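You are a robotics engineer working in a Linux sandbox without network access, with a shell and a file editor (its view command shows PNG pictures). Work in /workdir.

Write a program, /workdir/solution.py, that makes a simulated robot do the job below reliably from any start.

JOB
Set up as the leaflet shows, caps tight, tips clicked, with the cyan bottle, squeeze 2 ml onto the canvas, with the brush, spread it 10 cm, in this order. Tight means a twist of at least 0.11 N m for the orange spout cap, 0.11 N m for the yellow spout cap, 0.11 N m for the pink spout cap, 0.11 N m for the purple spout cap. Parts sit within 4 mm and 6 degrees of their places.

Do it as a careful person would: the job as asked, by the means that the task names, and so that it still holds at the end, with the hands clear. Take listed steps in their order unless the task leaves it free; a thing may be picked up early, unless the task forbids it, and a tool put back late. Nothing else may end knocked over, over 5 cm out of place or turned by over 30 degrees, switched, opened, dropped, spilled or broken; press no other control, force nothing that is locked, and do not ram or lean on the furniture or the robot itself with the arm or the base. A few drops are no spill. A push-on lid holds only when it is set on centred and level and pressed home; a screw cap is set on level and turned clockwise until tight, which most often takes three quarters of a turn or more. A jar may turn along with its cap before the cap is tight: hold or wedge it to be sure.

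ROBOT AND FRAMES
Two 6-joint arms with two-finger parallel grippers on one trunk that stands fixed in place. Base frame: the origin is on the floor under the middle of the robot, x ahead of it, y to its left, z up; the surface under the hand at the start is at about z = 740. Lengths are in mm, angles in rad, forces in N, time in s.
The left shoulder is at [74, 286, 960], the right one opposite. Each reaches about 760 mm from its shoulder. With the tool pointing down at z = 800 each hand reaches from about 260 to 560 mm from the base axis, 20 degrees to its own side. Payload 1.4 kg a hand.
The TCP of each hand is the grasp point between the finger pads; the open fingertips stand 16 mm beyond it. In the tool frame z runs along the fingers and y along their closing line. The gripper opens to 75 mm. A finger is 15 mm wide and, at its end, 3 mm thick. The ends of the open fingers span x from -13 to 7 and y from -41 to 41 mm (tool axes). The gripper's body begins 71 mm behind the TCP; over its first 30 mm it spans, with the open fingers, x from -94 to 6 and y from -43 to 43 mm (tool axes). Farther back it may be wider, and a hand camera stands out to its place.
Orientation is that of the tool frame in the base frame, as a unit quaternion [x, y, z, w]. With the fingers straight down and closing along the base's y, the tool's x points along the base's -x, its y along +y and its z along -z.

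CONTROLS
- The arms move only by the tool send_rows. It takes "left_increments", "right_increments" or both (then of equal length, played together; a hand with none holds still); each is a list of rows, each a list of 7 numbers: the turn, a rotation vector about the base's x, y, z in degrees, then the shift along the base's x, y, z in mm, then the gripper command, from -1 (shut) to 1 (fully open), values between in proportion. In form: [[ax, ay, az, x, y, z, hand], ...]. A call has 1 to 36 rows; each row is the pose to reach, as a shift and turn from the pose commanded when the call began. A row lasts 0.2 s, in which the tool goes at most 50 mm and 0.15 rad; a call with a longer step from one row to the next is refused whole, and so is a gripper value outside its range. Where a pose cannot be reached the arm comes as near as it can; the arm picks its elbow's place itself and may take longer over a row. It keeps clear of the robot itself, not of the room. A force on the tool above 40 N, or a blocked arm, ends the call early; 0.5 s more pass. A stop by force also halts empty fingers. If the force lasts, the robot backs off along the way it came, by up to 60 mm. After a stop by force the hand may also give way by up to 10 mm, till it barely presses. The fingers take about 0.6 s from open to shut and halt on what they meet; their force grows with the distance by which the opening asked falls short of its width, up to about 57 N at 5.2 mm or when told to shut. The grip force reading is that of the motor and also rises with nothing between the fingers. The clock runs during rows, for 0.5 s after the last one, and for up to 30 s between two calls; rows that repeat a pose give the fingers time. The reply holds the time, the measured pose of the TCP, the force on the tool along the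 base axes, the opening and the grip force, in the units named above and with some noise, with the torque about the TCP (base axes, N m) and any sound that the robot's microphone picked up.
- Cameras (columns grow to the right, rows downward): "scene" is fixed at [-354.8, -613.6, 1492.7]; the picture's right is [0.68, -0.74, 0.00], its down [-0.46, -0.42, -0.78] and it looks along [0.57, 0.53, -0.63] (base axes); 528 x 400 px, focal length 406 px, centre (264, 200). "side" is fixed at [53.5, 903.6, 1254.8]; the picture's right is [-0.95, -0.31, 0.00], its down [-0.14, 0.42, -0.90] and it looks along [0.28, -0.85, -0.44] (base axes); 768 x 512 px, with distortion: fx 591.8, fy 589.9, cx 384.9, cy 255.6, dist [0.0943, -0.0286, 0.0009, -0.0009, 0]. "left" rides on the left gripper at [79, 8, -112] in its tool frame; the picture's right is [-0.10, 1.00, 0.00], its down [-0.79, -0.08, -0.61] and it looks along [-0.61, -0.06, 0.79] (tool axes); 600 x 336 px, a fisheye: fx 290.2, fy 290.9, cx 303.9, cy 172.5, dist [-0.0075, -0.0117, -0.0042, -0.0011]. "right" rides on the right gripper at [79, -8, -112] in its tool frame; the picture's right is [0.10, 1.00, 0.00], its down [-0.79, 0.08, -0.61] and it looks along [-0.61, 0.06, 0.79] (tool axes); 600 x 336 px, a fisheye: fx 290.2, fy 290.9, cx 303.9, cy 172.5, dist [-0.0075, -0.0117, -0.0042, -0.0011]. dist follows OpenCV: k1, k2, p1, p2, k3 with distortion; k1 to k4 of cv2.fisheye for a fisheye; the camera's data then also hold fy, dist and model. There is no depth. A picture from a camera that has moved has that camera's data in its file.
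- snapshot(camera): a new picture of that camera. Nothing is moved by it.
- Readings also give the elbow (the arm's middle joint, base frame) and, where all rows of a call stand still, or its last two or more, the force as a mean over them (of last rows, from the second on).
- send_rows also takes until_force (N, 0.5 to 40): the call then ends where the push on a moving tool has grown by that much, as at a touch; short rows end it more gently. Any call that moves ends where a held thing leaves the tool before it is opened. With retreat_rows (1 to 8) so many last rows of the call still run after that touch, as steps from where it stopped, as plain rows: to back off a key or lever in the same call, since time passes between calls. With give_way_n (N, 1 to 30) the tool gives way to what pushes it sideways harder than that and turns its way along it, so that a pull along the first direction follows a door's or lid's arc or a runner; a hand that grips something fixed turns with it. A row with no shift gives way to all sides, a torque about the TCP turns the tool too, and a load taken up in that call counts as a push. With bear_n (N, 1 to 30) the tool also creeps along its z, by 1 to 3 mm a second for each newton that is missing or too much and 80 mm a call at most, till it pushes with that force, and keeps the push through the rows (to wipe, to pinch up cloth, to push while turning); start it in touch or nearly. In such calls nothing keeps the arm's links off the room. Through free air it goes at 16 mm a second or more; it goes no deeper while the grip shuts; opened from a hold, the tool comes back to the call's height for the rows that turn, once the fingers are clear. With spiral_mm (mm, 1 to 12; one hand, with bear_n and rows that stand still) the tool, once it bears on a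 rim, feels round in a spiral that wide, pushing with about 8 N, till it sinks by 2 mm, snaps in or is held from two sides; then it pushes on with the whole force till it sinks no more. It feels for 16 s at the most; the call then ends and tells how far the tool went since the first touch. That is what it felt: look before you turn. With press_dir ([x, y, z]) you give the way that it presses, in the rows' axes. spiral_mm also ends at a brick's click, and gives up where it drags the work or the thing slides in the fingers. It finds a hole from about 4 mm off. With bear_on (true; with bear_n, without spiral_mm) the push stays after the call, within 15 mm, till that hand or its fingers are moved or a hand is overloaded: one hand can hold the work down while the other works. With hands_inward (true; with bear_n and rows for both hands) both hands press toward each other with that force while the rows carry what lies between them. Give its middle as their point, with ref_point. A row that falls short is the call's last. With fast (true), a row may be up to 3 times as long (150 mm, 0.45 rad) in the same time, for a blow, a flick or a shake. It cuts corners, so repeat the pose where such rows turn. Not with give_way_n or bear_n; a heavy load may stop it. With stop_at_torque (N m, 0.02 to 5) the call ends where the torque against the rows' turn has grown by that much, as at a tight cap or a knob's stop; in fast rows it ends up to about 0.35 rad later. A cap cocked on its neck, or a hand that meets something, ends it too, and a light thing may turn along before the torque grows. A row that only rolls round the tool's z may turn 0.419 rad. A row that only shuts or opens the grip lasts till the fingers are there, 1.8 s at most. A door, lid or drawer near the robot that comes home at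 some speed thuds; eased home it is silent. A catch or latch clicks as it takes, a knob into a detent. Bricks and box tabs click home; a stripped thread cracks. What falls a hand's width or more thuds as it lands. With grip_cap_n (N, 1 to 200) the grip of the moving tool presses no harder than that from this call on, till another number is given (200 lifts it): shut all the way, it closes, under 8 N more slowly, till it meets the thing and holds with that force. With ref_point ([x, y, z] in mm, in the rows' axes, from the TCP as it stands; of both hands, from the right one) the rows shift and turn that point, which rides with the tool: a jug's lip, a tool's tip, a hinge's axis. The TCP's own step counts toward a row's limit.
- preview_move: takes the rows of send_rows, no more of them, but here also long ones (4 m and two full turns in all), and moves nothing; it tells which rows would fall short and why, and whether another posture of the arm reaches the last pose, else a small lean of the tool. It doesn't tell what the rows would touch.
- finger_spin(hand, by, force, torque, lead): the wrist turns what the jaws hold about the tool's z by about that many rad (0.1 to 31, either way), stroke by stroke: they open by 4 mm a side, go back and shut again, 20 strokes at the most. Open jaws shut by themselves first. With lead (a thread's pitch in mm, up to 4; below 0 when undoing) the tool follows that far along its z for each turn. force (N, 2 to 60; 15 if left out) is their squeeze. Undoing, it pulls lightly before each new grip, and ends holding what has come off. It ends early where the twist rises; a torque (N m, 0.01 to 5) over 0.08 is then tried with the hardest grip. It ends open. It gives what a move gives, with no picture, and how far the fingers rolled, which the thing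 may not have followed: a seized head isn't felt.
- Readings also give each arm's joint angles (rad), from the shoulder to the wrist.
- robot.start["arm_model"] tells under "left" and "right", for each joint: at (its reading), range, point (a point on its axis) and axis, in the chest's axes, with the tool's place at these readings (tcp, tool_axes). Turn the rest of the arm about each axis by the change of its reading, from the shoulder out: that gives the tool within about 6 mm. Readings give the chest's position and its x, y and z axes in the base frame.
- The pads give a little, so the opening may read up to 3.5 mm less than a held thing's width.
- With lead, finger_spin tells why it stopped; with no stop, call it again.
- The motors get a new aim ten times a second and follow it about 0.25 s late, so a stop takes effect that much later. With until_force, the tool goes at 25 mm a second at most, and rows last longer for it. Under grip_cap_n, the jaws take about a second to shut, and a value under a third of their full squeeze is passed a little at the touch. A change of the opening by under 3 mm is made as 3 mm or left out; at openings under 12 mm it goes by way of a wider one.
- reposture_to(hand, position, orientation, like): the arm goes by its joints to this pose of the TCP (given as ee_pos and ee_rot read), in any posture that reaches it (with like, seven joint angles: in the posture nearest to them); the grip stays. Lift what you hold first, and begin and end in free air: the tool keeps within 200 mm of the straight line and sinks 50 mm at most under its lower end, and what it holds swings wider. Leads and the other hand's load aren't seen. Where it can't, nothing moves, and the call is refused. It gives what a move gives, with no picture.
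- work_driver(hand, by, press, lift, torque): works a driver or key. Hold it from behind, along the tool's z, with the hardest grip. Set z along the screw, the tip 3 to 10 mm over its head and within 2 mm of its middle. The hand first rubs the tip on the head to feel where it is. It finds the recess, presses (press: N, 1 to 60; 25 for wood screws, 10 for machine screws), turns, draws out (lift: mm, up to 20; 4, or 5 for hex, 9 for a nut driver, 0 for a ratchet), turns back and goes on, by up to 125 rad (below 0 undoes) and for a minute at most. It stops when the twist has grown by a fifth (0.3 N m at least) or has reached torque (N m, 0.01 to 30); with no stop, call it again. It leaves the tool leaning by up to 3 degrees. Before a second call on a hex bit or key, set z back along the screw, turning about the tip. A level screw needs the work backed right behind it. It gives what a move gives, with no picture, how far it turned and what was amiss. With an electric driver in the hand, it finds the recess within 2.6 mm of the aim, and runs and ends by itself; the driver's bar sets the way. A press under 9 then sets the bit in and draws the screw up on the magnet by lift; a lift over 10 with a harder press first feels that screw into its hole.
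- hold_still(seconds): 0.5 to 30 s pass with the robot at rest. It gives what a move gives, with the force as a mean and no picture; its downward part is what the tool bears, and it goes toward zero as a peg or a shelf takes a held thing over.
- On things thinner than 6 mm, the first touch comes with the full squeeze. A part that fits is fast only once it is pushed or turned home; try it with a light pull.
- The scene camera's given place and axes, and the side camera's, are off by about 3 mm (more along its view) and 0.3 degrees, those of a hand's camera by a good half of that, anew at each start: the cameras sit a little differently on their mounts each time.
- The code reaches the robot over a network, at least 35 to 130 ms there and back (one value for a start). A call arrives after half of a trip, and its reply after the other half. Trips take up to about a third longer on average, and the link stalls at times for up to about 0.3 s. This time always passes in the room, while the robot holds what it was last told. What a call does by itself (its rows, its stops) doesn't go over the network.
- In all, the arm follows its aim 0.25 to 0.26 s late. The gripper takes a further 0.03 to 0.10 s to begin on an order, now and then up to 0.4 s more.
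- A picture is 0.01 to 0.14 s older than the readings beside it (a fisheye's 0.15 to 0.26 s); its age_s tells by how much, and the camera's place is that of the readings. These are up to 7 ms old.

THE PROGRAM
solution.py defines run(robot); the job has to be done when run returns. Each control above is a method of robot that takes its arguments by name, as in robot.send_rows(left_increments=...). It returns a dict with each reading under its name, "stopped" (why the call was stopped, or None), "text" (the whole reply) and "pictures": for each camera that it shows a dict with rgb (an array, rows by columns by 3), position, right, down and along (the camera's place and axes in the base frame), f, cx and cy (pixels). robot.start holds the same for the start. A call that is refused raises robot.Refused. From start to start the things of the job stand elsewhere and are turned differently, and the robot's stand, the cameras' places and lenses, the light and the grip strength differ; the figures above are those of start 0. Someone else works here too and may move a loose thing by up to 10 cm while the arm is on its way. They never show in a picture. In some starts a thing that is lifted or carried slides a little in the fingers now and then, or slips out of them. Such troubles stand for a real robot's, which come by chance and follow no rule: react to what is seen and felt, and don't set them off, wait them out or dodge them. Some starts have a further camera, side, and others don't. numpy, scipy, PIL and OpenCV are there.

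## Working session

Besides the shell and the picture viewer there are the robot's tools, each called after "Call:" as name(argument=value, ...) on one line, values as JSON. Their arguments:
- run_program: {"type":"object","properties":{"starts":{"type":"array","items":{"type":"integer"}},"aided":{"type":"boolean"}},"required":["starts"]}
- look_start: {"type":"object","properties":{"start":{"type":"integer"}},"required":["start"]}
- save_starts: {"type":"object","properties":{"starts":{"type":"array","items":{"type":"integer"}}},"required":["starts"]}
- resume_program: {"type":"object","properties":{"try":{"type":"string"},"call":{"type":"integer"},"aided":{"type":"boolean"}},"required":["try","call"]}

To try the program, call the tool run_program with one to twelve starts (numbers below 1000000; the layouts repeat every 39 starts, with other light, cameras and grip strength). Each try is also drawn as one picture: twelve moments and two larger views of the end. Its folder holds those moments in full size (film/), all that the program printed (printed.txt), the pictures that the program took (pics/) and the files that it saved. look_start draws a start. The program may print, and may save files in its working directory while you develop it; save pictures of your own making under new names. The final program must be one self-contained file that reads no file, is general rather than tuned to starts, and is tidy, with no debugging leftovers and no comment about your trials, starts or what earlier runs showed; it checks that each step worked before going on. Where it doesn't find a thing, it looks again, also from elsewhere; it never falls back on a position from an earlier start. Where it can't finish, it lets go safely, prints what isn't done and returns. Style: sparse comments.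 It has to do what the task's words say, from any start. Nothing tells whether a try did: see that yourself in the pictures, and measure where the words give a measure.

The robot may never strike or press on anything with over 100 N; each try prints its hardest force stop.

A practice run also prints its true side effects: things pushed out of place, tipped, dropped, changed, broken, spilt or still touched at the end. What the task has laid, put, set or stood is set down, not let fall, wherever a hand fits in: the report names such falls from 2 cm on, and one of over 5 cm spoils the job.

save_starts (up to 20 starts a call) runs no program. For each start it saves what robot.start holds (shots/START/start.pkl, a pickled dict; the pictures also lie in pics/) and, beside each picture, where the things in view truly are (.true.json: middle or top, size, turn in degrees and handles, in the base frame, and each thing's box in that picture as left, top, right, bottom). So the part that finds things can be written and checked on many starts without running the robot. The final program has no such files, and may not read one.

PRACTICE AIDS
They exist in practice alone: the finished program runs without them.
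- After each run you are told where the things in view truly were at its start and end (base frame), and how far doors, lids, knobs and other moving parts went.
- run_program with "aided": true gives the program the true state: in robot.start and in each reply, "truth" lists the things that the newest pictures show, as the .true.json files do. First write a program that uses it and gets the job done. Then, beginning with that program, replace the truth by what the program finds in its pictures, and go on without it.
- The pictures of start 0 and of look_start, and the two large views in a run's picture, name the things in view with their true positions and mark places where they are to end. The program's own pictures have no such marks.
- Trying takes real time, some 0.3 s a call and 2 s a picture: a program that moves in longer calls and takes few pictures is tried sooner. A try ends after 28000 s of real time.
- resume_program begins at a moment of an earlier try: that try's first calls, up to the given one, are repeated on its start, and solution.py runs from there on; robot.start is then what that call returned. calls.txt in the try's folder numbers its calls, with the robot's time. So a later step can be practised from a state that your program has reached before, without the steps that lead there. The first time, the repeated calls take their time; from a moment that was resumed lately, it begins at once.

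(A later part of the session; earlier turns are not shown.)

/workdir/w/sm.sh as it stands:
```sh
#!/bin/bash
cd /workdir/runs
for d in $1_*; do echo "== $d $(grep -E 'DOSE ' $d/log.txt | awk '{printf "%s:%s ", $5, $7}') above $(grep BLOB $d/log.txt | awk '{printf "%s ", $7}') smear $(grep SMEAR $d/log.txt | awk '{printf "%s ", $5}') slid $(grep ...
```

```bash
cd /workdir/w; ./sm.sh 036; wc -l src/*.py
```

```text
== 036_start54 12.00:0.00 13.00:0.00 14.00:0.00 15.00:0.00 16.00:0.00  above 11.35  smear 128.54  slid 1
[568 t1365 c117] TROUBLE Failed too little paint comes out
== 036_start55 12.00:1.01 12.00:2.11  above 2.47  smear 111.84  slid 0
[174 t375 c68] TROUBLE Failed the orange bottle has been moved
[299 t631 c87] TROUBLE Failed a place is out of reach
[303 t640 c87] TROUBLE Failed a place is out of reach
[305 t645 c87] TROUBLE Failed a place is out of reach
[307 t651 c87] TROUBLE Failed a place is out of reach
[309 t656 c87] TROUBLE Failed a place is out of reach
[311 t662 c87] GAVE UP orange cap a place is out of reach
[313 t668 c87] TROUBLE Failed the yellow cap has been moved
== 036_start56 12.00:1.12 12.00:2.37  above 2.36  smear 113.74  slid 1
[451 t1257 c103] TROUBLE Failed the arm was stopped on its way
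[463 t1280 c104] TROUBLE Failed the fingers missed the orange tip
[471 t1296 c107] TROUBLE Failed the orange tip cannot be reached
[475 t1306 c110] TROUBLE Failed the orange tip cannot be reached
[478 t1314 c112] TROUBLE Failed the orange tip cannot be reached
[480 t1322 c112] GAVE UP orange tip the orange tip cannot be reached
[597 t1528 c130] TROUBLE Failed the purple tip does not sit in its place
[671 t1668 c149] TROUBLE Failed the purple tip was not found
[730 t1776 c161] TROUBLE Failed the purple tip was not found
[797 t1901 c172] TROUBLE Failed the purple tip was not found
[865 t2025 c182] TROUBLE Failed the purple tip was not found
[867 t2030 c182] GAVE UP purple tip the purple tip was not found
== 036_start57 12.00:1.45 12.00:3.13  above 3.42  smear 111.47  slid 0
== 036_start58  above  smear  slid 2
[87 t206 c59] TROUBLE Failed the riser does not sit in its place
[166 t378 c67] TROUBLE Failed the orange bottle slipped from the fingers
[175 t400 c75] TROUBLE Failed the orange bottle cannot be reached
[181 t417 c79] TROUBLE Failed the orange bottle cannot be reached
[183 t426 c82] TROUBLE Failed the orange bottle cannot be reached
[185 t435 c85] TROUBLE Failed the orange bottle cannot be reached
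[187 t443 c85] GAVE UP orange bottle the orange bottle cannot be reached
[248 t561 c98] TROUBLE ValueError matmul: Input operand 0 does not have enough dimensions (has 0, gufunc core with signature (n?,k),(k,m?)->(n?,m?) re
[250 t570 c98] TROUBLE ValueError matmul: Input operand 0 does not have enough dimensions (has 0, gufunc core with signature (n?,k),(k,m?)->(n?,m?) re
[252 t576 c98] TROUBLE ValueError matmul: Input operand 0 does not have enough dimensions (has 0, gufunc core with signature (n?,k),(k,m?)->(n?,m?) re
[254 t582 c98] TROUBLE ValueError matmul: Input operand 0 does not have enough dimensions (has 0, gufunc core with signature (n?,k),(k,m?)->(n?,m?) re
[256 t587 c98] TROUBLE ValueError matmul: Input operand 0 does not have enough dimensions (has 0, gufunc core with signature (n?,k),(k,m?)->(n?,m?) re
[258 t593 c98] CRASH Traceback (most recent call last):
[262 t603 c98] CRASH Traceback (most recent call last):
[266 t612 c98] CRASH Traceback (most recent call last):
[270 t621 c99] CRASH Traceback (most recent call last):
[274 t632 c99] CRASH Traceback (most recent call last):
[278 t642 c99] CRASH Traceback (most recent call last):
[282 t651 c99] CRASH Traceback (most recent call last):
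[286 t662 c101] CRASH Traceback (most recent call last):
[290 t672 c101] CRASH Traceback (most recent call last):
[294 t682 c101] CRASH Traceback (most recent call last):
[298 t693 c102] CRASH Traceback (most recent call last):
[302 t705 c102] CRASH Traceback (most recent call last):
[305 t711 c102] CRASH Traceback (most recent call last):
[310 t724 c102] CRASH Traceback (most recent call last):
[315 t738 c103] CRASH Traceback (most recent call last):
== 036_start59 12.00:1.36 12.00:3.28  above 3.61  smear 116.14  slid 0
== 036_start60 12.00:0.00 13.00:0.00 14.00:0.00 15.00:0.00 16.00:0.00  above 10.88  smear 131.52  slid 1
[651 t1526 c125] TROUBLE Failed too little paint comes out
== 036_start61 12.00:1.07 12.00:1.75 12.00:3.17  above 3.42  smear 118.92  slid 0
== 036_start62 12.00:0.70 12.00:1.55 12.00:2.29  above 2.65  smear 110.51  slid 0
== 036_start63 12.00:0.93 12.00:2.67  above 2.64  smear 113.37  slid 0
== 036_start64  above  smear  slid 0
[296 t718 c85] TROUBLE Failed something is in the hand's way
[364 t926 c97] TROUBLE Failed the pink cap cannot be reached
[366 t935 c100] TROUBLE Failed the pink cap cannot be reached
[370 t947 c103] TROUBLE Failed the pink cap cannot be reached
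[372 t956 c106] TROUBLE Failed the pink cap cannot be reached
[374 t964 c110] TROUBLE Failed the pink cap cannot be reached
[376 t974 c110] GAVE UP pink cap the pink cap cannot be reached
[472 t1226 c123] TROUBLE ValueError matmul: Input operand 0 does not have enough dimensions (has 0, gufunc core with signature (n?,k),(k,m?)->(n?,m?) 
[475 t1233 c123] CRASH Traceback (most recent call last):
[479 t1244 c123] CRASH Traceback (most recent call last):
[483 t1254 c123] CRASH Traceback (most recent call last):
[487 t1262 c124] CRASH Traceback (most recent call last):
[491 t1272 c124] CRASH Traceback (most recent call last):
[494 t1278 c124] CRASH Traceback (most recent call last):
[497 t1283 c124] CRASH Traceback (most recent call last):
[499 t1289 c124] CRASH Traceback (most recent call last):
[503 t1297 c124] CRASH Traceback (most recent call last):
== 036_start65 12.00:1.14 12.00:2.53  above 2.64  smear 118.18  slid 3
[576 t1427 c119] TROUBLE Failed the arm was stopped on its way
[592 t1466 c121] TROUBLE Failed the cyan bottle has been moved
   257 src/a_base.py
   256 src/b_view.py
   358 src/c_things.py
   184 src/d_arm.py
   443 src/e_world.py
   408 src/f_hands.py
   254 src/g_job.py
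   203 src/h_paint.py
  2363 total
```

```bash
cd /workdir/w; cat src/e_world.py src/f_hands.py
```

```text
# ---------------------------------------------------------------- what is known of the room

PARKED = {"left": np.array([0.35, 0.0, 1.6, 1.25, 0.0, 0.0]), "right": np.array([-0.15, 0.0, 1.6, 1.25, 0.0, 0.0])}
SURVEY = {"left": [(290, 90, 960, -35, -5), (290, 240, 960, -20, -8), (280, 380, 960, 10, -8), (420, 250, 960, -60, 25),
                   (380, 160, 940, -10, 15)],
          "right": [(290, -90, 975, 35, -3), (280, -270, 975, 20, -5), (270, -400, 975, -10, -5), (440, -320, 975, 0, 12),
                    (430, -230, 975, 65, 25), (400, -160, 975, 10, 15)]}


def postures():
    """Many tool poses from the arm's foot, from which to choose one to look from."""
    q = np.random.default_rng(2).uniform((-1.3, -0.6, 0.6, -0.6, -1.1, -1.6), (1.3, 1.3, 2.4, 1.45, 1.1, 1.6), (150000, 6))
    tools = links(q[joint_room(q) > 0.06])[-1]
    return tools[(tools[:, 0, 3] > 130) & (np.abs(tools[:, 2, 3] - 50) < 150) & (tools[:, 2, 2] < -0.3)]


POSTURES = postures()


def in_sight(cameras, points, slack=0.0):
    """Whether points lie well within a hand camera's picture and clear of its fingers."""
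    x, y, z = np.moveaxis(apply(inverse(cameras), points), -1, 0)
    return (np.abs(x) < (0.8 + 2 * slack) * z) & (y > -(0.42 + slack) * z) & (y * z < 0.6 * x ** 2 - (0.25 - slack / 2) * z ** 2) & (z > 170)


def crowding(clearance):
    return np.where(clearance > 0, (7 / (np.abs(clearance) + 1.5)) ** 2, np.inf)


class World:
    """The arms, the things, and the ways of looking at them and of moving among them."""

    def __init__(self, robot):
        self.robot, self.calibration = robot, Calibration()
        self.arms = [Arm(robot, self.calibration, side) for side in FEET]
        self.tray = Thing("tray", "tray")
        self.tray.put(self.calibration.tray())
        self.canvas, self.brush = Thing("canvas", "canvas", "marble"), Thing("brush", "brush", "orange")
        self.cyan, self.cup = Thing("cyan bottle", "squeeze bottle", "teal"), Thing("drip cup", "cup", "hollow")
        self.risers = [Thing("riser", "riser", "sky") for _ in FRAMES]
        self.bottles, self.caps, self.tips = ([Thing(f"{colour} {kind}", kind, colour) for colour in COLOURS]
                                              for kind in ("bottle", "cap", "tip"))
        self.things = [self.canvas, self.brush, *self.risers, self.cyan, *self.bottles, self.cup, *self.caps, *self.tips]
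        self.fixtures = [self.tray]
        self.plate = Thing("base plate", "room", pieces=[block((-90, 172), (-445, 445), (790, 862))])
        self.plate.put(np.eye(4))
        self.room = [self.plate]
        self.white = {}

    def other(self, arm):
        return self.arms[arm is self.arms[0]]

    def solids(self, *without):
        return [thing for thing in self.fixtures + self.things if thing.local is not None
                and not any(thing is left or thing.rides_on(left) for left in without)]

    def standing(self, *without):
        """What may hide a thing in a picture."""
        return ([thing for thing in self.solids(*without) if thing in self.fixtures or not thing.lost]
                + [self.plate] + [arm.fingers() for arm in self.arms])

    def rests(self, thing):
        """The levels and attitudes in which to seek a thing; one that has been handled may have fallen."""
        if thing.home is None:
            return [(thing.level, np.eye(4))]
        levels = {TABLE, MAT + 2, RACK_TOP, thing.level, self.canvas.level + 17.6}
        rests = [(level, attitude) for level in levels for attitude in thing.attitudes()]
        rises = () if thing.site is None else {0, thing.site.depth}
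        return rests + [(thing.site.pose[2, 3] + rise, np.eye(4)) for rise in rises]

    def has_room(self, thing, place, others):
        """Whether a thing could rest at a place: on the table, on another thing, or at the site it was meant for."""
        site = None if thing.site is None else thing.site.pose[:3, 3]
        if site is not None and norm(place - site) < 15 + thing.site.depth and -1 < place[2] - site[2] < thing.site.depth + 1:
            return True
        x, y = apply(inverse(self.tray.pose), place)[0, :2]
        below, above = np.min([other.distance(place + np.array([(0, 0, -2), (0, 0, 8)])) for other in others], 0)
        return -215 < x < 340 and abs(y) < 700 and above > 4 and (place[2] in (TABLE, thing.level) or below < 6)

    # Looking

    def look(self, arm):
        """Takes a picture and learns from the tray in it where the camera is."""
        picture = self.robot.snapshot(camera=arm.side)["pictures"][arm.side]
        arm.q = solve_joints(inverse(FEET[arm.side]) @ View.stated_pose(picture) @ inverse(MOUNTS[arm.side]))
        view = View(picture, *self.calibration.expect(arm.side, arm.q, arm.drift))
        view.arm, view.q, view.drift = arm, arm.q, arm.drift
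        view.clear &= 1 - view.silhouette(finger_hulls(arm.gap), 3, self.calibration.mount(arm.side))
        centres, radii = (rows[2 * len(FINGER_BALLS):] for rows in self.other(arm).balls(self.other(arm).q, 0, False))
        for pixel, size in zip(view.project(centres), radii / norm(centres - view.eye) * view.focal[0]):
            cv2.circle(view.clear, tuple(map(int, pixel)), int(1.1 * size) + 2, 0, -1)
        view.white = self.white.get(arm.side, view.white)
        view.placed = self.place_view(view)
        if view.placed:
            arm.trim = self.calibration.trim(arm.side, arm.q, arm.drift, view.pose)
            if arm.side not in self.white and view.balance(apply(self.tray.pose, BARE_TABLE)):
                self.white[arm.side] = view.white
        else:
            view.pose = arm.pose @ self.calibration.mount(arm.side)
            view.doubt = spread(0.7, 0.15)
        DEV.viewed(self, view)  # dev
        return view

    def place_view(self, view):
        """Fits a view to the tray, which may have slid; tells whether that worked."""
        calibration, tray, state = self.calibration, self.tray.pose, (view.arm.side, view.q, view.drift)
        hidden = view.silhouette([hull for thing in self.solids() + [self.other(view.arm).fingers()]
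                                  if thing is not self.tray and norm(thing.pose[:2, 3] - view.eye[:2]) < 700 for hull in thing.hulls()], 2)
        saved = calibration.covariance.copy()
        best = None
        for slide in (0, 4, 50):
            calibration.loosen_tray(slide, slide / 5)
            view.pose, view.doubt = calibration.expect(*state)
            vague = view.doubt.diagonal()[:3].max() > 3 ** 2 or view.doubt.diagonal()[3:].max() > (0.7 * DEG) ** 2
            start = None
            if view.doubt.diagonal()[:3].max() > 12 ** 2 or view.doubt.diagonal()[3:].max() > (1.2 * DEG) ** 2:
                start = nudged(view.pose, search(lambda x: tray_match(view, tray, nudged(view.pose, x), hidden), view.doubt))
            fit = fit_camera(view, tray, start, hidden, (8, 5, 3, 2) if vague else (5, 3, 2))
            if fit is None:
                break
            step = difference(fit[0], view.pose)
            surprise = step @ np.linalg.solve(view.doubt, step)
            DEV.note("tray", slide, fit[3], surprise, step * (1, 1, 1, 57.3, 57.3, 57.3))  # dev
            if fit[3] > (0.7 if slide > 10 else 0.55) and surprise < 25:
                best = fit
                break
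        if best is None:
            calibration.covariance = saved
            view.pose, view.doubt = calibration.expect(*state)
            return False
        view.doubt = np.linalg.inv(np.linalg.inv(view.doubt) + best[1]) + spread(0.15, 0.03)
        view.pose = calibration.learn(*state, *best[:3])
        self.tray.put(calibration.tray())
        return True

    def seek(self, thing, views, within=np.inf):
        """Searches the views for a thing, near its last place if asked; tells whether it was found."""
        others = self.standing(thing)

        def allowed(place):
            return (thing.local is None or norm(place[:2] - thing.pose[:2, 3]) < within) and self.has_room(thing, place, others)

        found = find(thing, views, self.rests(thing), others, allowed)
        DEV.note("seek", thing.name, found and (round(float(found[0]), 2), found[1][:3, 3]))  # dev
        if found is None or found[0] < thing.convincing:
            return False
        thing.put(found[1])
        thing.doubt, thing.lost = found[2], False
        return True

    def refit(self, thing, view, slide=4.0, wide=False):
        """Measures a standing thing anew. Gives None if it is out of sight, else whether it is there."""
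        others = self.standing(thing)
        doubt = resting(thing, slide) + (0 if thing.home is None else thing.doubt)
        pose, doubt = track(thing, doubt, [view], others) if wide else fit_thing(thing, thing.pose, doubt, [view], others)
        score, count = likeness(thing, pose, [view], others)
        DEV.note("refit", thing.name, score, count, difference(pose, thing.pose) * (1, 1, 1, 57.3, 57.3, 57.3), np.sqrt(doubt.diagonal()[:2]))  # dev
        if count < 10:
            return None
        if score < thing.convincing:
            return False
        thing.put(pose, thing.carrier)
        thing.doubt, thing.lost = doubt, False
        return True

    def gauge(self, doubts, views):
        """Measures things together with the cameras; each has its own doubt against what carries it."""
        things = list(doubts)
        owners = things + [view.arm for view in views]
        poses = [thing.pose for thing in things] + [view.pose for view in views]
        chain = np.eye(6 * len(owners)).reshape(len(owners), 6, -1)
        for i, thing in enumerate(things):
            if thing.carrier in owners:
                j = owners.index(thing.carrier)
                chain[i] += lever(poses[i][:3, 3] - poses[j][:3, 3]) @ chain[j]
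                if j >= len(things):
                    poses[i] = poses[j] @ inverse(self.calibration.mount(thing.carrier.side)) @ thing.local
        chain = chain.reshape(6 * len(owners), -1)
        doubt = chain @ block_diag(*doubts.values(), *(view.doubt for view in views)) @ chain.T
        found, covariance = adjust(things, poses[:len(things)], doubt, views, self.standing())
        for i, owner in enumerate(owners): DEV.note("   gauge", getattr(owner, "name", None) or owner.side, difference(found[i], poses[i]) * D6, np.sqrt(covariance.diagonal()[6 * i:6 * i + 6]) * D6)  # dev
        for view, pose in zip(views, found[len(things):]):
            view.pose, view.arm.trim = pose, self.calibration.trim(view.arm.side, view.q, view.drift, pose)
        for thing, pose in zip(things, found):
            thing.put(pose, thing.carrier)
        for view in views: DEV.draw(self, view, "gauge", things)  # dev

    def look_both(self, arm):
        """A view from the other hand and one from this one, both placed against the tray as it is now."""
        first, tray = self.look(self.other(arm)), self.tray.pose
        second = self.look(arm)
        if first.placed:
            first.pose = self.tray.pose @ inverse(tray) @ first.pose
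        return [first, second]

    def review(self, view):
        """Checks the loose things in a view and follows those that have been moved."""
        for thing in self.things:
            if thing.carrier is None and not thing.lost and norm(thing.pose[:3, 3] - view.eye) < 480:
                score, count = likeness(thing, thing.pose, [view], self.standing(thing))
                if count >= 16 and score < 0.6 * thing.convincing and self.refit(thing, view) is False:
                    thing.lost = True
        for thing in self.things:
            if thing.lost and thing.home is None:
                self.seek(thing, [view], 140)

    def viewpoints(self, arm, middle, without, floor, across=None, margin=0.0, berth=None, marks=None):
        """Joint angles from which the hand's camera has a free sight of a place, and if it can of some marks, the best first.

        It looks from above, or else across the line of sight from another eye. With a margin, that much around
        the place must be clear of the other hand and of its load. With a berth, the arm keeps that far from
        the other one, also when that goes down.
        """
        partner, mount = self.other(arm), self.calibration.mount(arm.side)
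        tools = np.vstack([arm.target[None], self.calibration.foot(arm.side) @ POSTURES])
        tools = tools[in_sight(tools @ mount, middle)[:, 0] & (tools[:, 2, 3] > floor)]
        q, cameras = arm.motors(tools), tools @ mount
        eyes, (x, _, z) = cameras[:, :3, 3], apply(inverse(cameras), middle)[:, 0].T
        reach = norm(eyes - middle)
        rays = (middle - eyes) / reach[:, None]
        way = joint_way(q, arm.goal)
        cost = reach / 100 + np.abs(x / z) + way / 400 + (way > 5) + 0.25 * (q[:, 4:] ** 2).sum(1)
        if marks is not None:
            cost += 12 * (1 - in_sight(cameras, marks, 0.17).mean(1))
        if across is not None:
            sight = middle - across
            cost += 2.5 / (norm(np.cross(rays, sight / norm(sight))) + 0.01) + 4 * (rays[:, 2] + 0.5) ** 2
        else:
            cost += 4 * (1 + rays[:, 2])
        centres, radii = partner.balls(partner.q, partner.gap, margin > 0)
        along = (centres - middle) @ rays.T
        gaps = np.sqrt(np.maximum(norm(centres - middle)[:, None] ** 2 - np.minimum(along, 0) ** 2, 0)) - radii[:, None]
        cost += np.interp(gaps.min(0), (-3, 4 + margin, 12 + margin), (6, 1, 0))
        best = np.argsort(np.where(joint_room(q) > 0.03, cost, np.inf))[:400]
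        q, eyes, cost = q[best], eyes[best], cost[best]
        rays, reach = rays[best], reach[best]  # dev
        for other in self.solids(*self.arms, *without) + self.room[:2]:
            start, ends = apply(inverse(other.pose), middle)[0], apply(inverse(other.pose), eyes)
            for grow, price in (4.0, 4.0), (15.0, 1.0):
                cost += price * np.any([pierces(piece, start, ends, grow, False) for piece in other.pieces], 0)
        if len(q) == 0:
            return q
        roomy = self.clearance(arm, q, 30, partner=partner.held is not None) > 20
        for drop in (0, 40) if berth else ():
            roomy &= self.apart(arm.balls(q, 30), partner, partner.motors(shift(0, 0, -drop) @ partner.pose)) > berth
        DEV.note("   viewpoints", arm.side, across is not None, len(q), np.sum(roomy), np.sort(cost[roomy])[:3], rays[roomy][cost[roomy].argmin()] if np.any(roomy) else "", reach[roomy][cost[roomy].argmin()] if np.any(roomy) else "")  # dev
        return q[roomy][np.argsort(cost[roomy])]

    def nearest(self, place):
        return min(self.arms, key=lambda arm: norm(FEET[arm.side][:3, 3] - place))

    def look_at(self, place, without=(), floor=TABLE + 185, **options):
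        """Looks at a place with a free hand, the nearer if it can; gives None if neither can."""
        for arm in self.nearest(place), self.other(self.nearest(place)):
            for choice in self.viewpoints(arm, place, without, floor, **options)[:1] if arm.held is None else ():
< truncated lines 258-578 >
...    total, count = np.sum([[contrast(view, outline(view, thing, pose, others), pose, 2.5) for pose in poses]
                               for view in views[:-1] + [own]], 0).T
        scores = total / (count + 3)
        DEV.note("  slid?", thing.name, drops[scores.argmax()], scores.max(), scores.max() - scores[drops <= 2].max(), "SLID" * int(scores.max() > max(0.4, scores[drops <= 2].max() + 0.08)))  # dev
        return poses[scores.argmax()] if scores.max() > max(0.4, scores[drops <= 2].max() + 0.08) else None

    def measure(self, arm, carrier, watched, slide=1.2, swing=0.5):
        """Measures how the held thing lies in the hand, which is about as it was taken unless it has slid."""
        thing, views = arm.held, self.views_of(arm, watched)
        thing.local = arm.grasp
        pose = self.slid(arm, views)
        if pose is not None:
            thing.put(pose, arm)
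            slide, swing = max(slide, 2.5), max(swing, 1.5)
        self.gauge({**self.stack(carrier), thing: self.in_hand(arm, slide, swing)}, views)
        if slide > 2:
            arm.grasp = thing.local
        DEV.note("measured", thing.name, likeness(thing, thing.pose, views, self.standing()), thing.pose[:3, 3], "lean", lean(thing.pose) / DEG, DEV.true(thing))  # dev

    # Acting

    def pick(self, arm, thing, hold):
        width, _, squeeze, weight = thing.grip
        if thing.kind == "riser":
            spin = turn("z", np.arctan2(-hold[0, 1], hold[1, 1]))
            thing.local, hold = thing.local @ spin, inverse(spin) @ hold
        planned = thing.pose
        self.travel(arm, arm.motors(clear_of(thing, planned @ hold)), width + 14)
        view = self.look(arm)
        there = self.refit(thing, view, max(1.5, np.sqrt(thing.doubt[:2, :2].trace())))
        if there is False:
            there = self.refit(thing, view, 8.0, wide=True)
        DEV.draw(self, view, "pick", [thing])  # dev
        thing.lost = there is False
        step = difference(thing.pose, planned)
        self.review(view)
        if there is False or norm(step[:3]) > 10 or abs(step[5]) > 12 * DEG:
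            raise Failed(f"the {thing.name} has been moved")
        tool = thing.pose @ hold
        thing.home = thing.pose if thing.home is None else thing.home
        arm.settle(clear_of(thing, tool, 0.19))
        arm.wiggle(arm.motors(clear_of(thing, tool, np.array([0.12, 0.05, 0, 0, 0, 0]))), np.linspace(1.6, 0.5, 6))
        for _ in range(3):
            DEV.note("at grasp", difference(tool, arm.pose)[:3], DEV.true(thing), thing.pose[:3, 3])  # dev
            if not 2 < norm(difference(tool, arm.pose)[:3] * (1, 1, 0.6)) < 9:
                break
            arm.settle(tool)
        if norm(difference(tool, arm.pose)[:3]) < 8:
            arm.grip(0, LIGHT if thing is self.cyan and not thing.upright else squeeze)
        if abs(arm.gap - width + 1) > 4:
            arm.grip(width + 14)
            arm.glide(clear_of(thing, arm.target))
            thing.lost = True
            raise Failed(f"the fingers missed the {thing.name}")
        offset = (inverse(tool) @ arm.pose)[:3, 3]
        arm.take(thing, hold, shift(offset[0], 0, offset[2]))
        arm.glide(shift(0, 0, RISE) @ arm.target, force=(0, 0, weight))

    def bring(self, arm, site):
        """Carries the held thing above its site; gives the tool's pose as a function of the thing's place there."""
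        thing = arm.held
        as_held, as_planned = self.rate(arm, thing, site, np.array([inverse(thing.local), arm.hold]))
        cost = np.minimum(as_held, as_planned + 30) + 15 * site.keyed * (np.arange(thing.fold) > 0)
        if np.isinf(cost.min()):
            raise Failed(f"the {thing.name} cannot be brought to its place")
        spin = spins_of(thing)[cost.argmin()]

        def tool(height, x=0.0, y=0.0, cant=0.0):
            return site.pose @ spin @ shift(x, y, height) @ canted(cant) @ inverse(thing.local)

        self.travel(arm, arm.motors(tool(site.depth + 24)))
        return tool

    def line_up(self, arm, site, watched, pose, tolerance):
        """Settles at a pose, which is a function of what has been measured, till the cameras agree."""
        for _ in range(4):
            arm.settle(pose())
            self.measure(arm, site.carrier, watched)
            DEV.note("lined up", difference(arm.pose, pose())[:3])  # dev
            if norm(difference(arm.pose, pose())[:2]) < tolerance:
                break

    def enter(self, arm, site, tool, watched, attempt):
        """Lowers a round thing lightly into the site, circling after a first attempt; tells whether it went in."""
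        self.line_up(arm, site, watched, lambda: tool(site.depth + 6), 1.8)
        radius = (0, 1.8, 3.0, 4.0)[attempt % 4]
        row = np.arange(22 if radius else 12)
        height = np.interp(row, (1, 9), (site.depth + 5, max(site.depth - 12, -3)))
        circle = np.interp(row, (5, 10, 16, 20), (0, 0.6, 1, 0)) * radius * np.exp(0.9j * row)
        arm.wiggle(arm.motors(tool(height, circle.real, circle.imag)), np.interp(row, (0, len(row) - 4, len(row)), (1.2, 1.3, 0.4)))
        DEV.note("entered", attempt, difference(arm.pose, tool(0))[:3])  # dev
        return difference(arm.pose, tool(0))[2] < max(site.depth - 7, site.depth / 2)

    def seat(self, arm, site, tool, watched, attempt):
        """Dips one foot of a riser into the frame, slides it into the corner, eases off each wall and rights it."""
        side = -1 if attempt % 2 and joint_room(arm.motors(tool(12, cant=-CANT))) > 0.02 else 1
        self.line_up(arm, site, watched, lambda: tool(site.depth + 5, -2.5, -2.5 * side, side * CANT), 2.5)
        keys = np.array([(0, 9, -2.5, -2.5, 1), (5, 1, -2.5, -2.5, 1), (10, 0, 3, 4.5, 1), (14, -0.5, -2.5, 4.5, 1), (17, -0.5, 2.5, 4.5, 1),
                         (21, -1, 2.5, -2, 0.8), (24, -1, 0.5, 1, 0.3), (28, -2, 0, 0, 0)])
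        row = np.arange(29)
        height, x, y, cant = (np.interp(row, keys[:, 0], column) for column in keys.T[1:])
        arm.wiggle(arm.motors(tool(height, x, y * side, cant * side * CANT)), np.interp(row, (0, 25, 29), (1.2, 1.3, 0.4)))
        DEV.note("entered", attempt, difference(arm.pose, tool(0))[:3])  # dev
        return difference(arm.pose, tool(0))[2] < site.depth / 2

    def click(self, arm, site, tool, watched, attempt):
        """Sets a push fit on and presses it home; tells whether it snapped."""
        x, y = [(0, 0), (0, 0), (-1.3, 0), (1.3, 0), (0, 1.3), (0, -1.3)][attempt % 6]
        self.line_up(arm, site, watched, lambda: tool(site.depth + 5, x, y), 1.3)
        arm.wiggle(arm.motors(tool(np.linspace(site.depth + 4, site.depth - 0.5, 8), x, y)), np.linspace(1.4, 0.5, 8))
        DEV.note("slipped on", attempt, difference(arm.pose, tool(0, x, y)) * D6)  # dev
        if norm(difference(arm.pose, tool(0, x, y))[:2]) > 2.2:
            return False
        for press in 14, 20:
            shares = np.array([0.04, 0.12, 0.25, 0.4, 0.55, 0.7, 0.85, 1, 1, 0.8, 0.6, 0.4, 0.2, 0])
            heights = np.interp(np.arange(len(shares)), (1, 7), (site.depth - 0.5, 0)) - press * shares / 8
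            arm.play(arm.motors(tool(heights, x, y)), force=np.outer(press * shares, (0, 0, -1)), rest=1)
            miss = difference(arm.pose, tool(0, x, y))
            DEV.note("pressed", press, miss * D6)  # dev
            if "snap" in arm.heard:
                return True
            if miss[2] < 3 or norm(miss[:2]) > 3.5:
                break
        self.measure(arm, site.carrier, watched)
        miss = difference(arm.held.pose, site.pose)
        return miss[2] < 2 and norm(miss[:2]) < 2.5

    def set_down(self, arm, site):
        thing = arm.held
        tool = self.bring(arm, site)
        scene = arm, site.pose[:3, 3] + (0, 0, site.depth + 18), (site.carrier,)
        watched = site.depth > 0 and self.watch(*scene)
        self.measure(arm, site.carrier, watched)
        if site.depth:
            insert = {"riser": self.seat, "tip": self.click}.get(thing.kind, self.enter)
            for attempt in range(8):
                if insert(arm, site, tool, watched, attempt):
                    break
                arm.glide(tool(site.depth + 8))
                if arm.adrift:
                    watched = self.watch(*scene, berth=80 + 10 * attempt)
                if attempt % 2:
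                    self.measure(arm, site.carrier, watched, 3.0, 3.0)
            else:
                raise Failed(f"the {thing.name} does not go into its place")
        else:
            arm.settle(tool(6))
        arm.glide(tool(-3), 5.0, force=(0, 0, -1), rest=1)
        DEV.note("down", difference(arm.pose, tool(0)) * D6)  # dev
        self.calibration.loosen_tray(0.5, 0.1)
        place = site.pose[:3, 3] if site.depth else (*thing.pose[:2, 3], site.pose[2, 3])
        arm.forget(shift(*place) @ turn("z", heading(thing.pose)), site.carrier)
        arm.grip(thing.grip.width + 12)
        arm.glide(clear_of(thing, arm.target), force=np.zeros(3))
        if site.depth:
            self.confirm(thing, site, self.views_of(arm, watched))

    def confirm(self, thing, site, views):
        """Checks that a thing sits in its site; if not, notes where it is and fails."""
        self.gauge({**self.stack(site.carrier), thing: spread((1.5, 1.5, 2.5), (1.5, 1.5, 3 if thing.fold < 5 else 0.01))}, views)
        score, count = likeness(thing, thing.pose, views, self.standing())
        miss = difference(thing.pose, site.pose)
        DEV.note("PLACED", thing.name, score, count, miss[:3], lean(thing.pose) / DEG, DEV.true(thing))  # dev
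        seated = norm(miss[:2]) < 3.5 and miss[2] < 3.2
        thing.put(shift(*thing.pose[:2, 3], site.pose[2, 3] + (0 if seated else miss[2])) @ turn("z", heading(thing.pose)), site.carrier)
        if count >= 10 and score < 0.7 * thing.convincing:
            thing.put(shift(*thing.pose[:2, 3], thing.level))
            thing.lost = True
        if thing.lost or not seated:
            raise Failed(f"the {thing.name} does not sit in its place")

    def set_aside(self, thing):
        """Takes a thing to a free spot; tells whether a hand could."""
        stops = [Site(None, shift(*place) @ turn("z", heading(thing.pose)), keyed=True) for place in self.spots(thing, 4)]
        legs = [(*self.leg(thing, Site(None, thing.pose), stop), stop) for stop in stops]
        _, arm, hold, stop = min(legs, key=lambda leg: leg[0], default=[None] * 4)
        DEV.note("set aside", thing.name, _, arm and arm.side, arm and 180 - lean(hold) / DEG)  # dev
        if arm is not None:
            self.pick(arm, thing, hold)
            self.set_down(arm, stop)
        return arm is not None

    def get_at(self, thing, site):
        """Frees a thing that no hand can take: moves a neighbour aside, or fetches a far cap by its spout."""
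        loose = [other for other in self.things if other is not thing and other.carrier is None and other.fold > 1 and not other.lost]
        for other in sorted(loose, key=lambda other: norm(other.pose[:2, 3] - thing.pose[:2, 3]))[:4]:
            place, other.local = other.local, None
            helps = np.isfinite(self.plan(thing, site)[0])
            other.local = place
            if helps and self.set_aside(other):
                return
        thing.grip = GRIPS["spout" if thing.kind == "cap" else thing.kind]
        if not self.set_aside(thing):
            raise Failed(f"the {thing.name} cannot be reached")

    def move(self, thing, site):
        thing.site = site
        for toll in 6, 16, 30, 100:
            thing.grip = GRIPS[thing.kind]
            self.locate(thing, 1.0 if thing.kind == "tip" else 2.0)
            _, arm, hold, end = self.plan(thing, site, toll)
            if arm is None:
                self.get_at(thing, site)
                continue
            self.pick(arm, thing, hold)
            self.set_down(arm, end)
            if end is site:
                return
        raise Failed(f"the {thing.name} cannot be brought to its place")

    # Recovering

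    def put_away(self, arm):
        """Sets the held thing down where it came from, or else on a free spot."""
        thing = arm.held
        spots = [Site(None, shift(*place)) for place in self.spots(thing, 3) if thing.fold > 1]
        for site in [Site(None, thing.home, keyed=True)] + spots:
            try:
                return self.set_down(arm, site)
            except Failed:
                if arm.held is None:
                    return
        raise Failed(f"the {thing.name} cannot be put down")

    def tidy(self, thing):
        """Makes sure that a tool stands in its place, and takes it there if it has fallen."""
        for _ in range(3):
            self.locate(thing, 0.0)
            step = difference(thing.pose, thing.home)
            if thing.upright and norm(step[:3]) < 30 and (thing.fold > 1 or norm(step[3:]) < 20 * DEG):
                return
            self.move(thing, Site(None, thing.home, keyed=True))
        raise Failed(f"the {thing.name} is not in its place")

    def back_off(self, arm):
        """Takes the hand up, or else back, if it is close to anything."""
        if self.clearance(arm, arm.q[None], arm.gap)[0] < 12:
            if arm.held is None:
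                arm.grip(arm.gap + 12)
            poses = nudged(arm.pose, np.c_[np.outer((0, 0.5, 1), -30 * arm.pose[:3, 2]) + (0, 0, 40), np.zeros((3, 3))])
            reachable = poses[joint_room(arm.motors(poses)) > 0]
            if len(reachable):
                arm.glide(reachable[0], force=np.zeros(3))

    def recover(self):
        """Leaves both hands empty and clear of the things, as far as that can be done."""
        for arm in self.arms:
            with contextlib.suppress(Failed, ValueError):
                self.back_off(arm)
                arm.find_aim(arm.opening)
                if arm.held is not None:
                    self.put_away(arm)

    def insist(self, step, *arguments):
        """Repeats a step that went wrong, after getting the hands free."""
        for remaining in reversed(range(5)):
            try:
                return step(*arguments)
            except (Failed, ValueError) as trouble:
                DEV.note("TROUBLE", type(trouble).__name__, trouble)  # dev
                self.recover()
                if not remaining or any(arm.held for arm in self.arms):
                    raise

    def withdraw(self):
        """Lowers what a hand still holds till it touches, lets it go, and parks both hands."""
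        for arm in self.arms:
            with contextlib.suppress(Failed, ValueError):
                if arm.held is not None:
                    height = apply(arm.held.pose, arm.held.points)[:, 2].min() - TABLE
                    arm.glide(shift(0, 0, -height - 5) @ arm.target, 5.0, until_force=8)
                    arm.forget(arm.held.pose)
                    self.back_off(arm)
                self.travel(arm, PARKED[arm.side])
```

```bash
cd /workdir/w; sed -n 255,443p src/e_world.py
```

```text
        """Looks at a place with a free hand, the nearer if it can; gives None if neither can."""
        for arm in self.nearest(place), self.other(self.nearest(place)):
            for choice in self.viewpoints(arm, place, without, floor, **options)[:1] if arm.held is None else ():
                self.travel(arm, choice, 10)
                view = self.look(arm)
                self.review(view)
                return view
        return None

    def inspect(self, thing, slide=4.0):
        """Looks at a thing from above and measures it; tells whether it is there."""
        view = self.look_at(apply(thing.pose, thing.middle)[0], (thing,), thing.level + 185)
        there = None if view is None else self.refit(thing, view, slide)
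        thing.lost = thing.lost if there is None else not there
        return not thing.lost

    def make_sure(self, thing):
        """Takes a closer look at a find; it takes two views to tell how a thing lies that may have fallen."""
        if thing.home is None or thing.fold == 1:
            return self.inspect(thing)
        middle, thing.lost = apply(thing.pose, thing.middle)[0], True
        first = self.look_at(middle, (thing,), middle[2] + 130)
        second = first and self.look_at(middle, (thing,), middle[2] + 100, across=first.eye)
        return first is not None and self.seek(thing, [view for view in (first, second) if view], 40 + thing.radius)

    def hunt(self, thing, looks=30):
        """Looks for a lost thing, first around its last place and then all over the table."""
        places = apply(self.tray.pose, grid(np.arange(-170, 300, 90), np.arange(-630, 631, 90), [TABLE]))
        last = self.tray.pose[:3, 3] + (0, -250, TABLE) if thing.local is None else thing.pose[:3, 3]
        places = np.vstack([last, places[np.argsort(norm(places - last))]])
        for _ in range(looks):
            if len(places) == 0:
                break
            view = self.look_at(places[0] + (0, 0, 10), (thing,), TABLE + 210)
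            places = places[1:]
            if view is not None:
                if (not thing.lost or self.seek(thing, [view])) and self.make_sure(thing):
                    return True
                hidden = view.silhouette([hull for other in self.standing(thing, self.tray) if other is not self.plate
                                          for hull in other.hulls()], 4)
                seen = view.sees(places) & (view.sample(hidden, view.project(places), False) == 0) if len(places) else []
                places = places[~(seen & (norm(places - view.eye) < 340))] if len(places) else places
        return False

    def locate(self, thing, accuracy=2.0):
        """Makes sure of a loose thing's place, and looks for others that have gone missing."""
        for other in self.things:
            if other.lost and other.local is not None and other is not thing and not self.hunt(other, 4):
                other.local = None
        if not thing.lost and thing.doubt[:2, :2].trace() > accuracy ** 2:
            self.inspect(thing)
        if thing.lost and not self.hunt(thing):
            raise Failed(f"the {thing.name} was not found")

    def watch(self, worker, middle, without, across=True, margin=0.0, berth=58.0):
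        """Brings the free hand's camera to where it sees what the working hand does at a place."""
        arm, eye = self.other(worker), (worker.pose @ self.calibration.mount(worker.side))[:3, 3]
        for choice in self.viewpoints(arm, middle, without, TABLE + 130, eye if across else None, margin, berth)[:60:20]:
            corners = self.route(arm, choice, arm.gap)[1] if joint_way(arm.goal, choice) > 5 else ()
            if corners is not None:
                if len(corners):
                    self.go(arm, corners, 10)
                return True
        self.travel(arm, PARKED[arm.side])
        return False

    def survey(self):
        """Calibrates both hands on the tray and finds the things."""
        views = []
        for arm in self.arms:
            self.go(arm, PARKED[arm.side], 10, 0)
        for swing in 0, 15, -15:
            for arm in self.arms:
                if arm.side not in self.white:
                    for x, y, z, azimuth, tilt in SURVEY[arm.side]:
                        self.go(arm, arm.motors(hand_pose((x, y, z), (azimuth + swing) * DEG, (tilt + abs(swing) / 2) * DEG)))
                        views.append(self.look(arm))
                    self.go(arm, PARKED[arm.side], rest=0)
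        if len(self.white) < 2:
            raise Failed("the tray was not found")
        for view in views:
            view.white, view.cache = self.white[view.arm.side], {}
            view.placed = view.placed or self.place_view(view)
        for view in views:
            view.pose, view.doubt = self.calibration.expect(view.arm.side, view.q, view.drift)
            fit = fit_camera(view, self.tray.pose)
            if fit is not None and fit[3] > 0.55:
                view.pose = fit[0]
        self.furnish(find_leaflet(views + [View(self.robot.start["pictures"]["scene"])], self.tray.pose))
        for thing in self.things:
            self.seek(thing, views)
        self.locate(self.canvas, np.inf)
        stand = Thing("stand", "stand")
        stand.put(self.canvas.pose @ shift(0, 0, -50))
        self.fixtures.append(stand)
        for thing in self.things:
            if thing.lost:
                self.hunt(thing, 12)
        DEV.surveyed(self, views)  # dev

    def furnish(self, foot):
        """Adds the side wall and the leaflet; an unseen leaflet is given all the room behind the rack."""
        half = 360 if foot is None else 235
        wedge = Piece([(x, y, z) for y in (-half, half) for x, z in ((-6, 0), (146, 268), (280, 0), (280, 268))])
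        leaflet, wall = Thing("leaflet", "room", pieces=[wedge]), Thing("wall", "room", pieces=[block((-300, 500), (-800, -720), (TABLE, 1400))])
        leaflet.put(self.tray.pose @ shift(185, 0, TABLE) if foot is None else foot)
        wall.put(self.tray.pose)
        self.room += [leaflet, wall]

    # Moving

    def clearance(self, arm, q, gap, without=(), load=True, partner=True):
        """The least distance between the arm and the room, for each set of joint angles."""
        centres, radii = arm.balls(q, gap, load)
        above = centres[..., 2] - radii - TABLE
        # The fingertips may go right down to the table.
        above[..., :8] += 12
        least = above.min(-1)
        low, high = centres.min((0, 1)) - 90, centres.max((0, 1)) + 90
        for thing in self.solids(arm, *without) + self.room:
            middle = apply(thing.pose, thing.middle)[0]
            if norm(middle - np.clip(middle, low, high)) < thing.radius:
                least = np.minimum(least, (thing.distance(centres) - radii).min(-1))
        if partner:
            least = np.minimum(least, self.apart((centres, radii), self.other(arm), self.other(arm).q) - 30)
        return least

    def apart(self, balls, arm, q):
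        """How far each set of balls stays from an arm at joint angles."""
        (centres, radii), (there, sizes) = balls, arm.balls(q, arm.gap)
        gaps = cdist(centres.reshape(-1, 3), there[18:]) - sizes[18:]
        return (gaps.min(1).reshape(centres.shape[:2]) - radii).min(-1)

    def route(self, arm, goal, gap):
        """A short and roomy way in joint space: its cost beyond that of the straight way, and its corners."""
        ends = np.array([arm.goal, goal])
        poses = self.calibration.tool(arm.side, ends)
        upright = arm.held is not None and lean(poses @ arm.held.local).max() < 8 * DEG
        inward = (FEET[arm.side][:3, 3] - poses[:, :3, 3]) * (1, 1, 0)
        inward /= norm(inward)[:, None]
        rng = np.random.default_rng(1)
        lifts = grid((0, 35, 80, 130), (0, 35, 80, 130))
        plain = np.zeros((len(lifts), 2, 3))
        plain[..., 2] = lifts
        varied = rng.uniform(0, 120, (40, 2, 1)) * inward + rng.uniform((-25, -25, 20), (25, 25, 220), (40, 2, 3))
        best, sunk = (np.inf, None), max(3 - self.clearance(arm, ends[:1], gap)[0], 0)
        for offsets in (plain, varied):
            vias = np.clip(arm.motors(shift(*np.moveaxis(offsets, -1, 0)) @ poses), JOINT_LOW + 0.02, JOINT_HIGH - 0.02)
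            for pair in vias:
                corners = np.vstack([ends[0], pair, ends[1]])
                length = np.r_[0, np.cumsum(joint_way(corners[:-1], corners[1:]) + 1e-6)]
                if length[-1] / 100 > best[0]:
                    continue
                at = np.linspace(0, length[-1], 3 + int(length[-1] / 22))[1:-1]
                q = np.stack([np.interp(at, length, c) for c in corners.T], 1)
                allowance = np.clip(18 - 0.3 * np.minimum(at, length[-1] - at), 0, None) + np.interp(at, (30, 90), (sunk, 0))
                cost = length[-1] / 100 + 3 * crowding(self.clearance(arm, q, gap) - 10 + allowance).max()
                if upright:
                    cost += (lean(self.calibration.tool(arm.side, q) @ arm.held.local).max() / (14 * DEG)) ** 4
                if cost < best[0]:
                    best = cost, corners[1:]
            if best[0] < joint_way(*ends) / 100 + 4:
                break
        return best[0] - joint_way(*ends) / 100, best[1]

    def travel(self, arm, goal, opening=None, rest=1):
        """Takes an arm to joint angles; the other arm is parked if it is in the way and can be."""
        if joint_way(arm.goal, goal) < 5:
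            return
        other, gap = self.other(arm), max(arm.gap, opening or 0)
        movable = other.held is None and joint_way(other.goal, PARKED[other.side]) > 20
        crowded = movable and self.clearance(arm, goal[None], gap, [self.tray, *self.things])[0] < 25
        cost, corners = (np.inf, None) if crowded else self.route(arm, goal, gap)
        if movable and cost > 6:
            retreat = self.route(other, PARKED[other.side], other.gap)[1]
            if retreat is not None:
                self.go(other, retreat, rest=0)
            corners = self.route(arm, goal, gap)[1]
        if corners is None:
            raise Failed("no free way for the arm")
        self.go(arm, corners, opening, rest)

    def park(self, arm):
        self.travel(arm, PARKED[arm.side], rest=0)

    def go(self, arm, corners, opening=None, rest=1):
        arm.trim = np.zeros(6)
        if not arm.follow(corners, 40.0 if arm.held is None else 30.0, opening=opening, rest=rest):
            raise Failed("the arm was stopped on its way")
```

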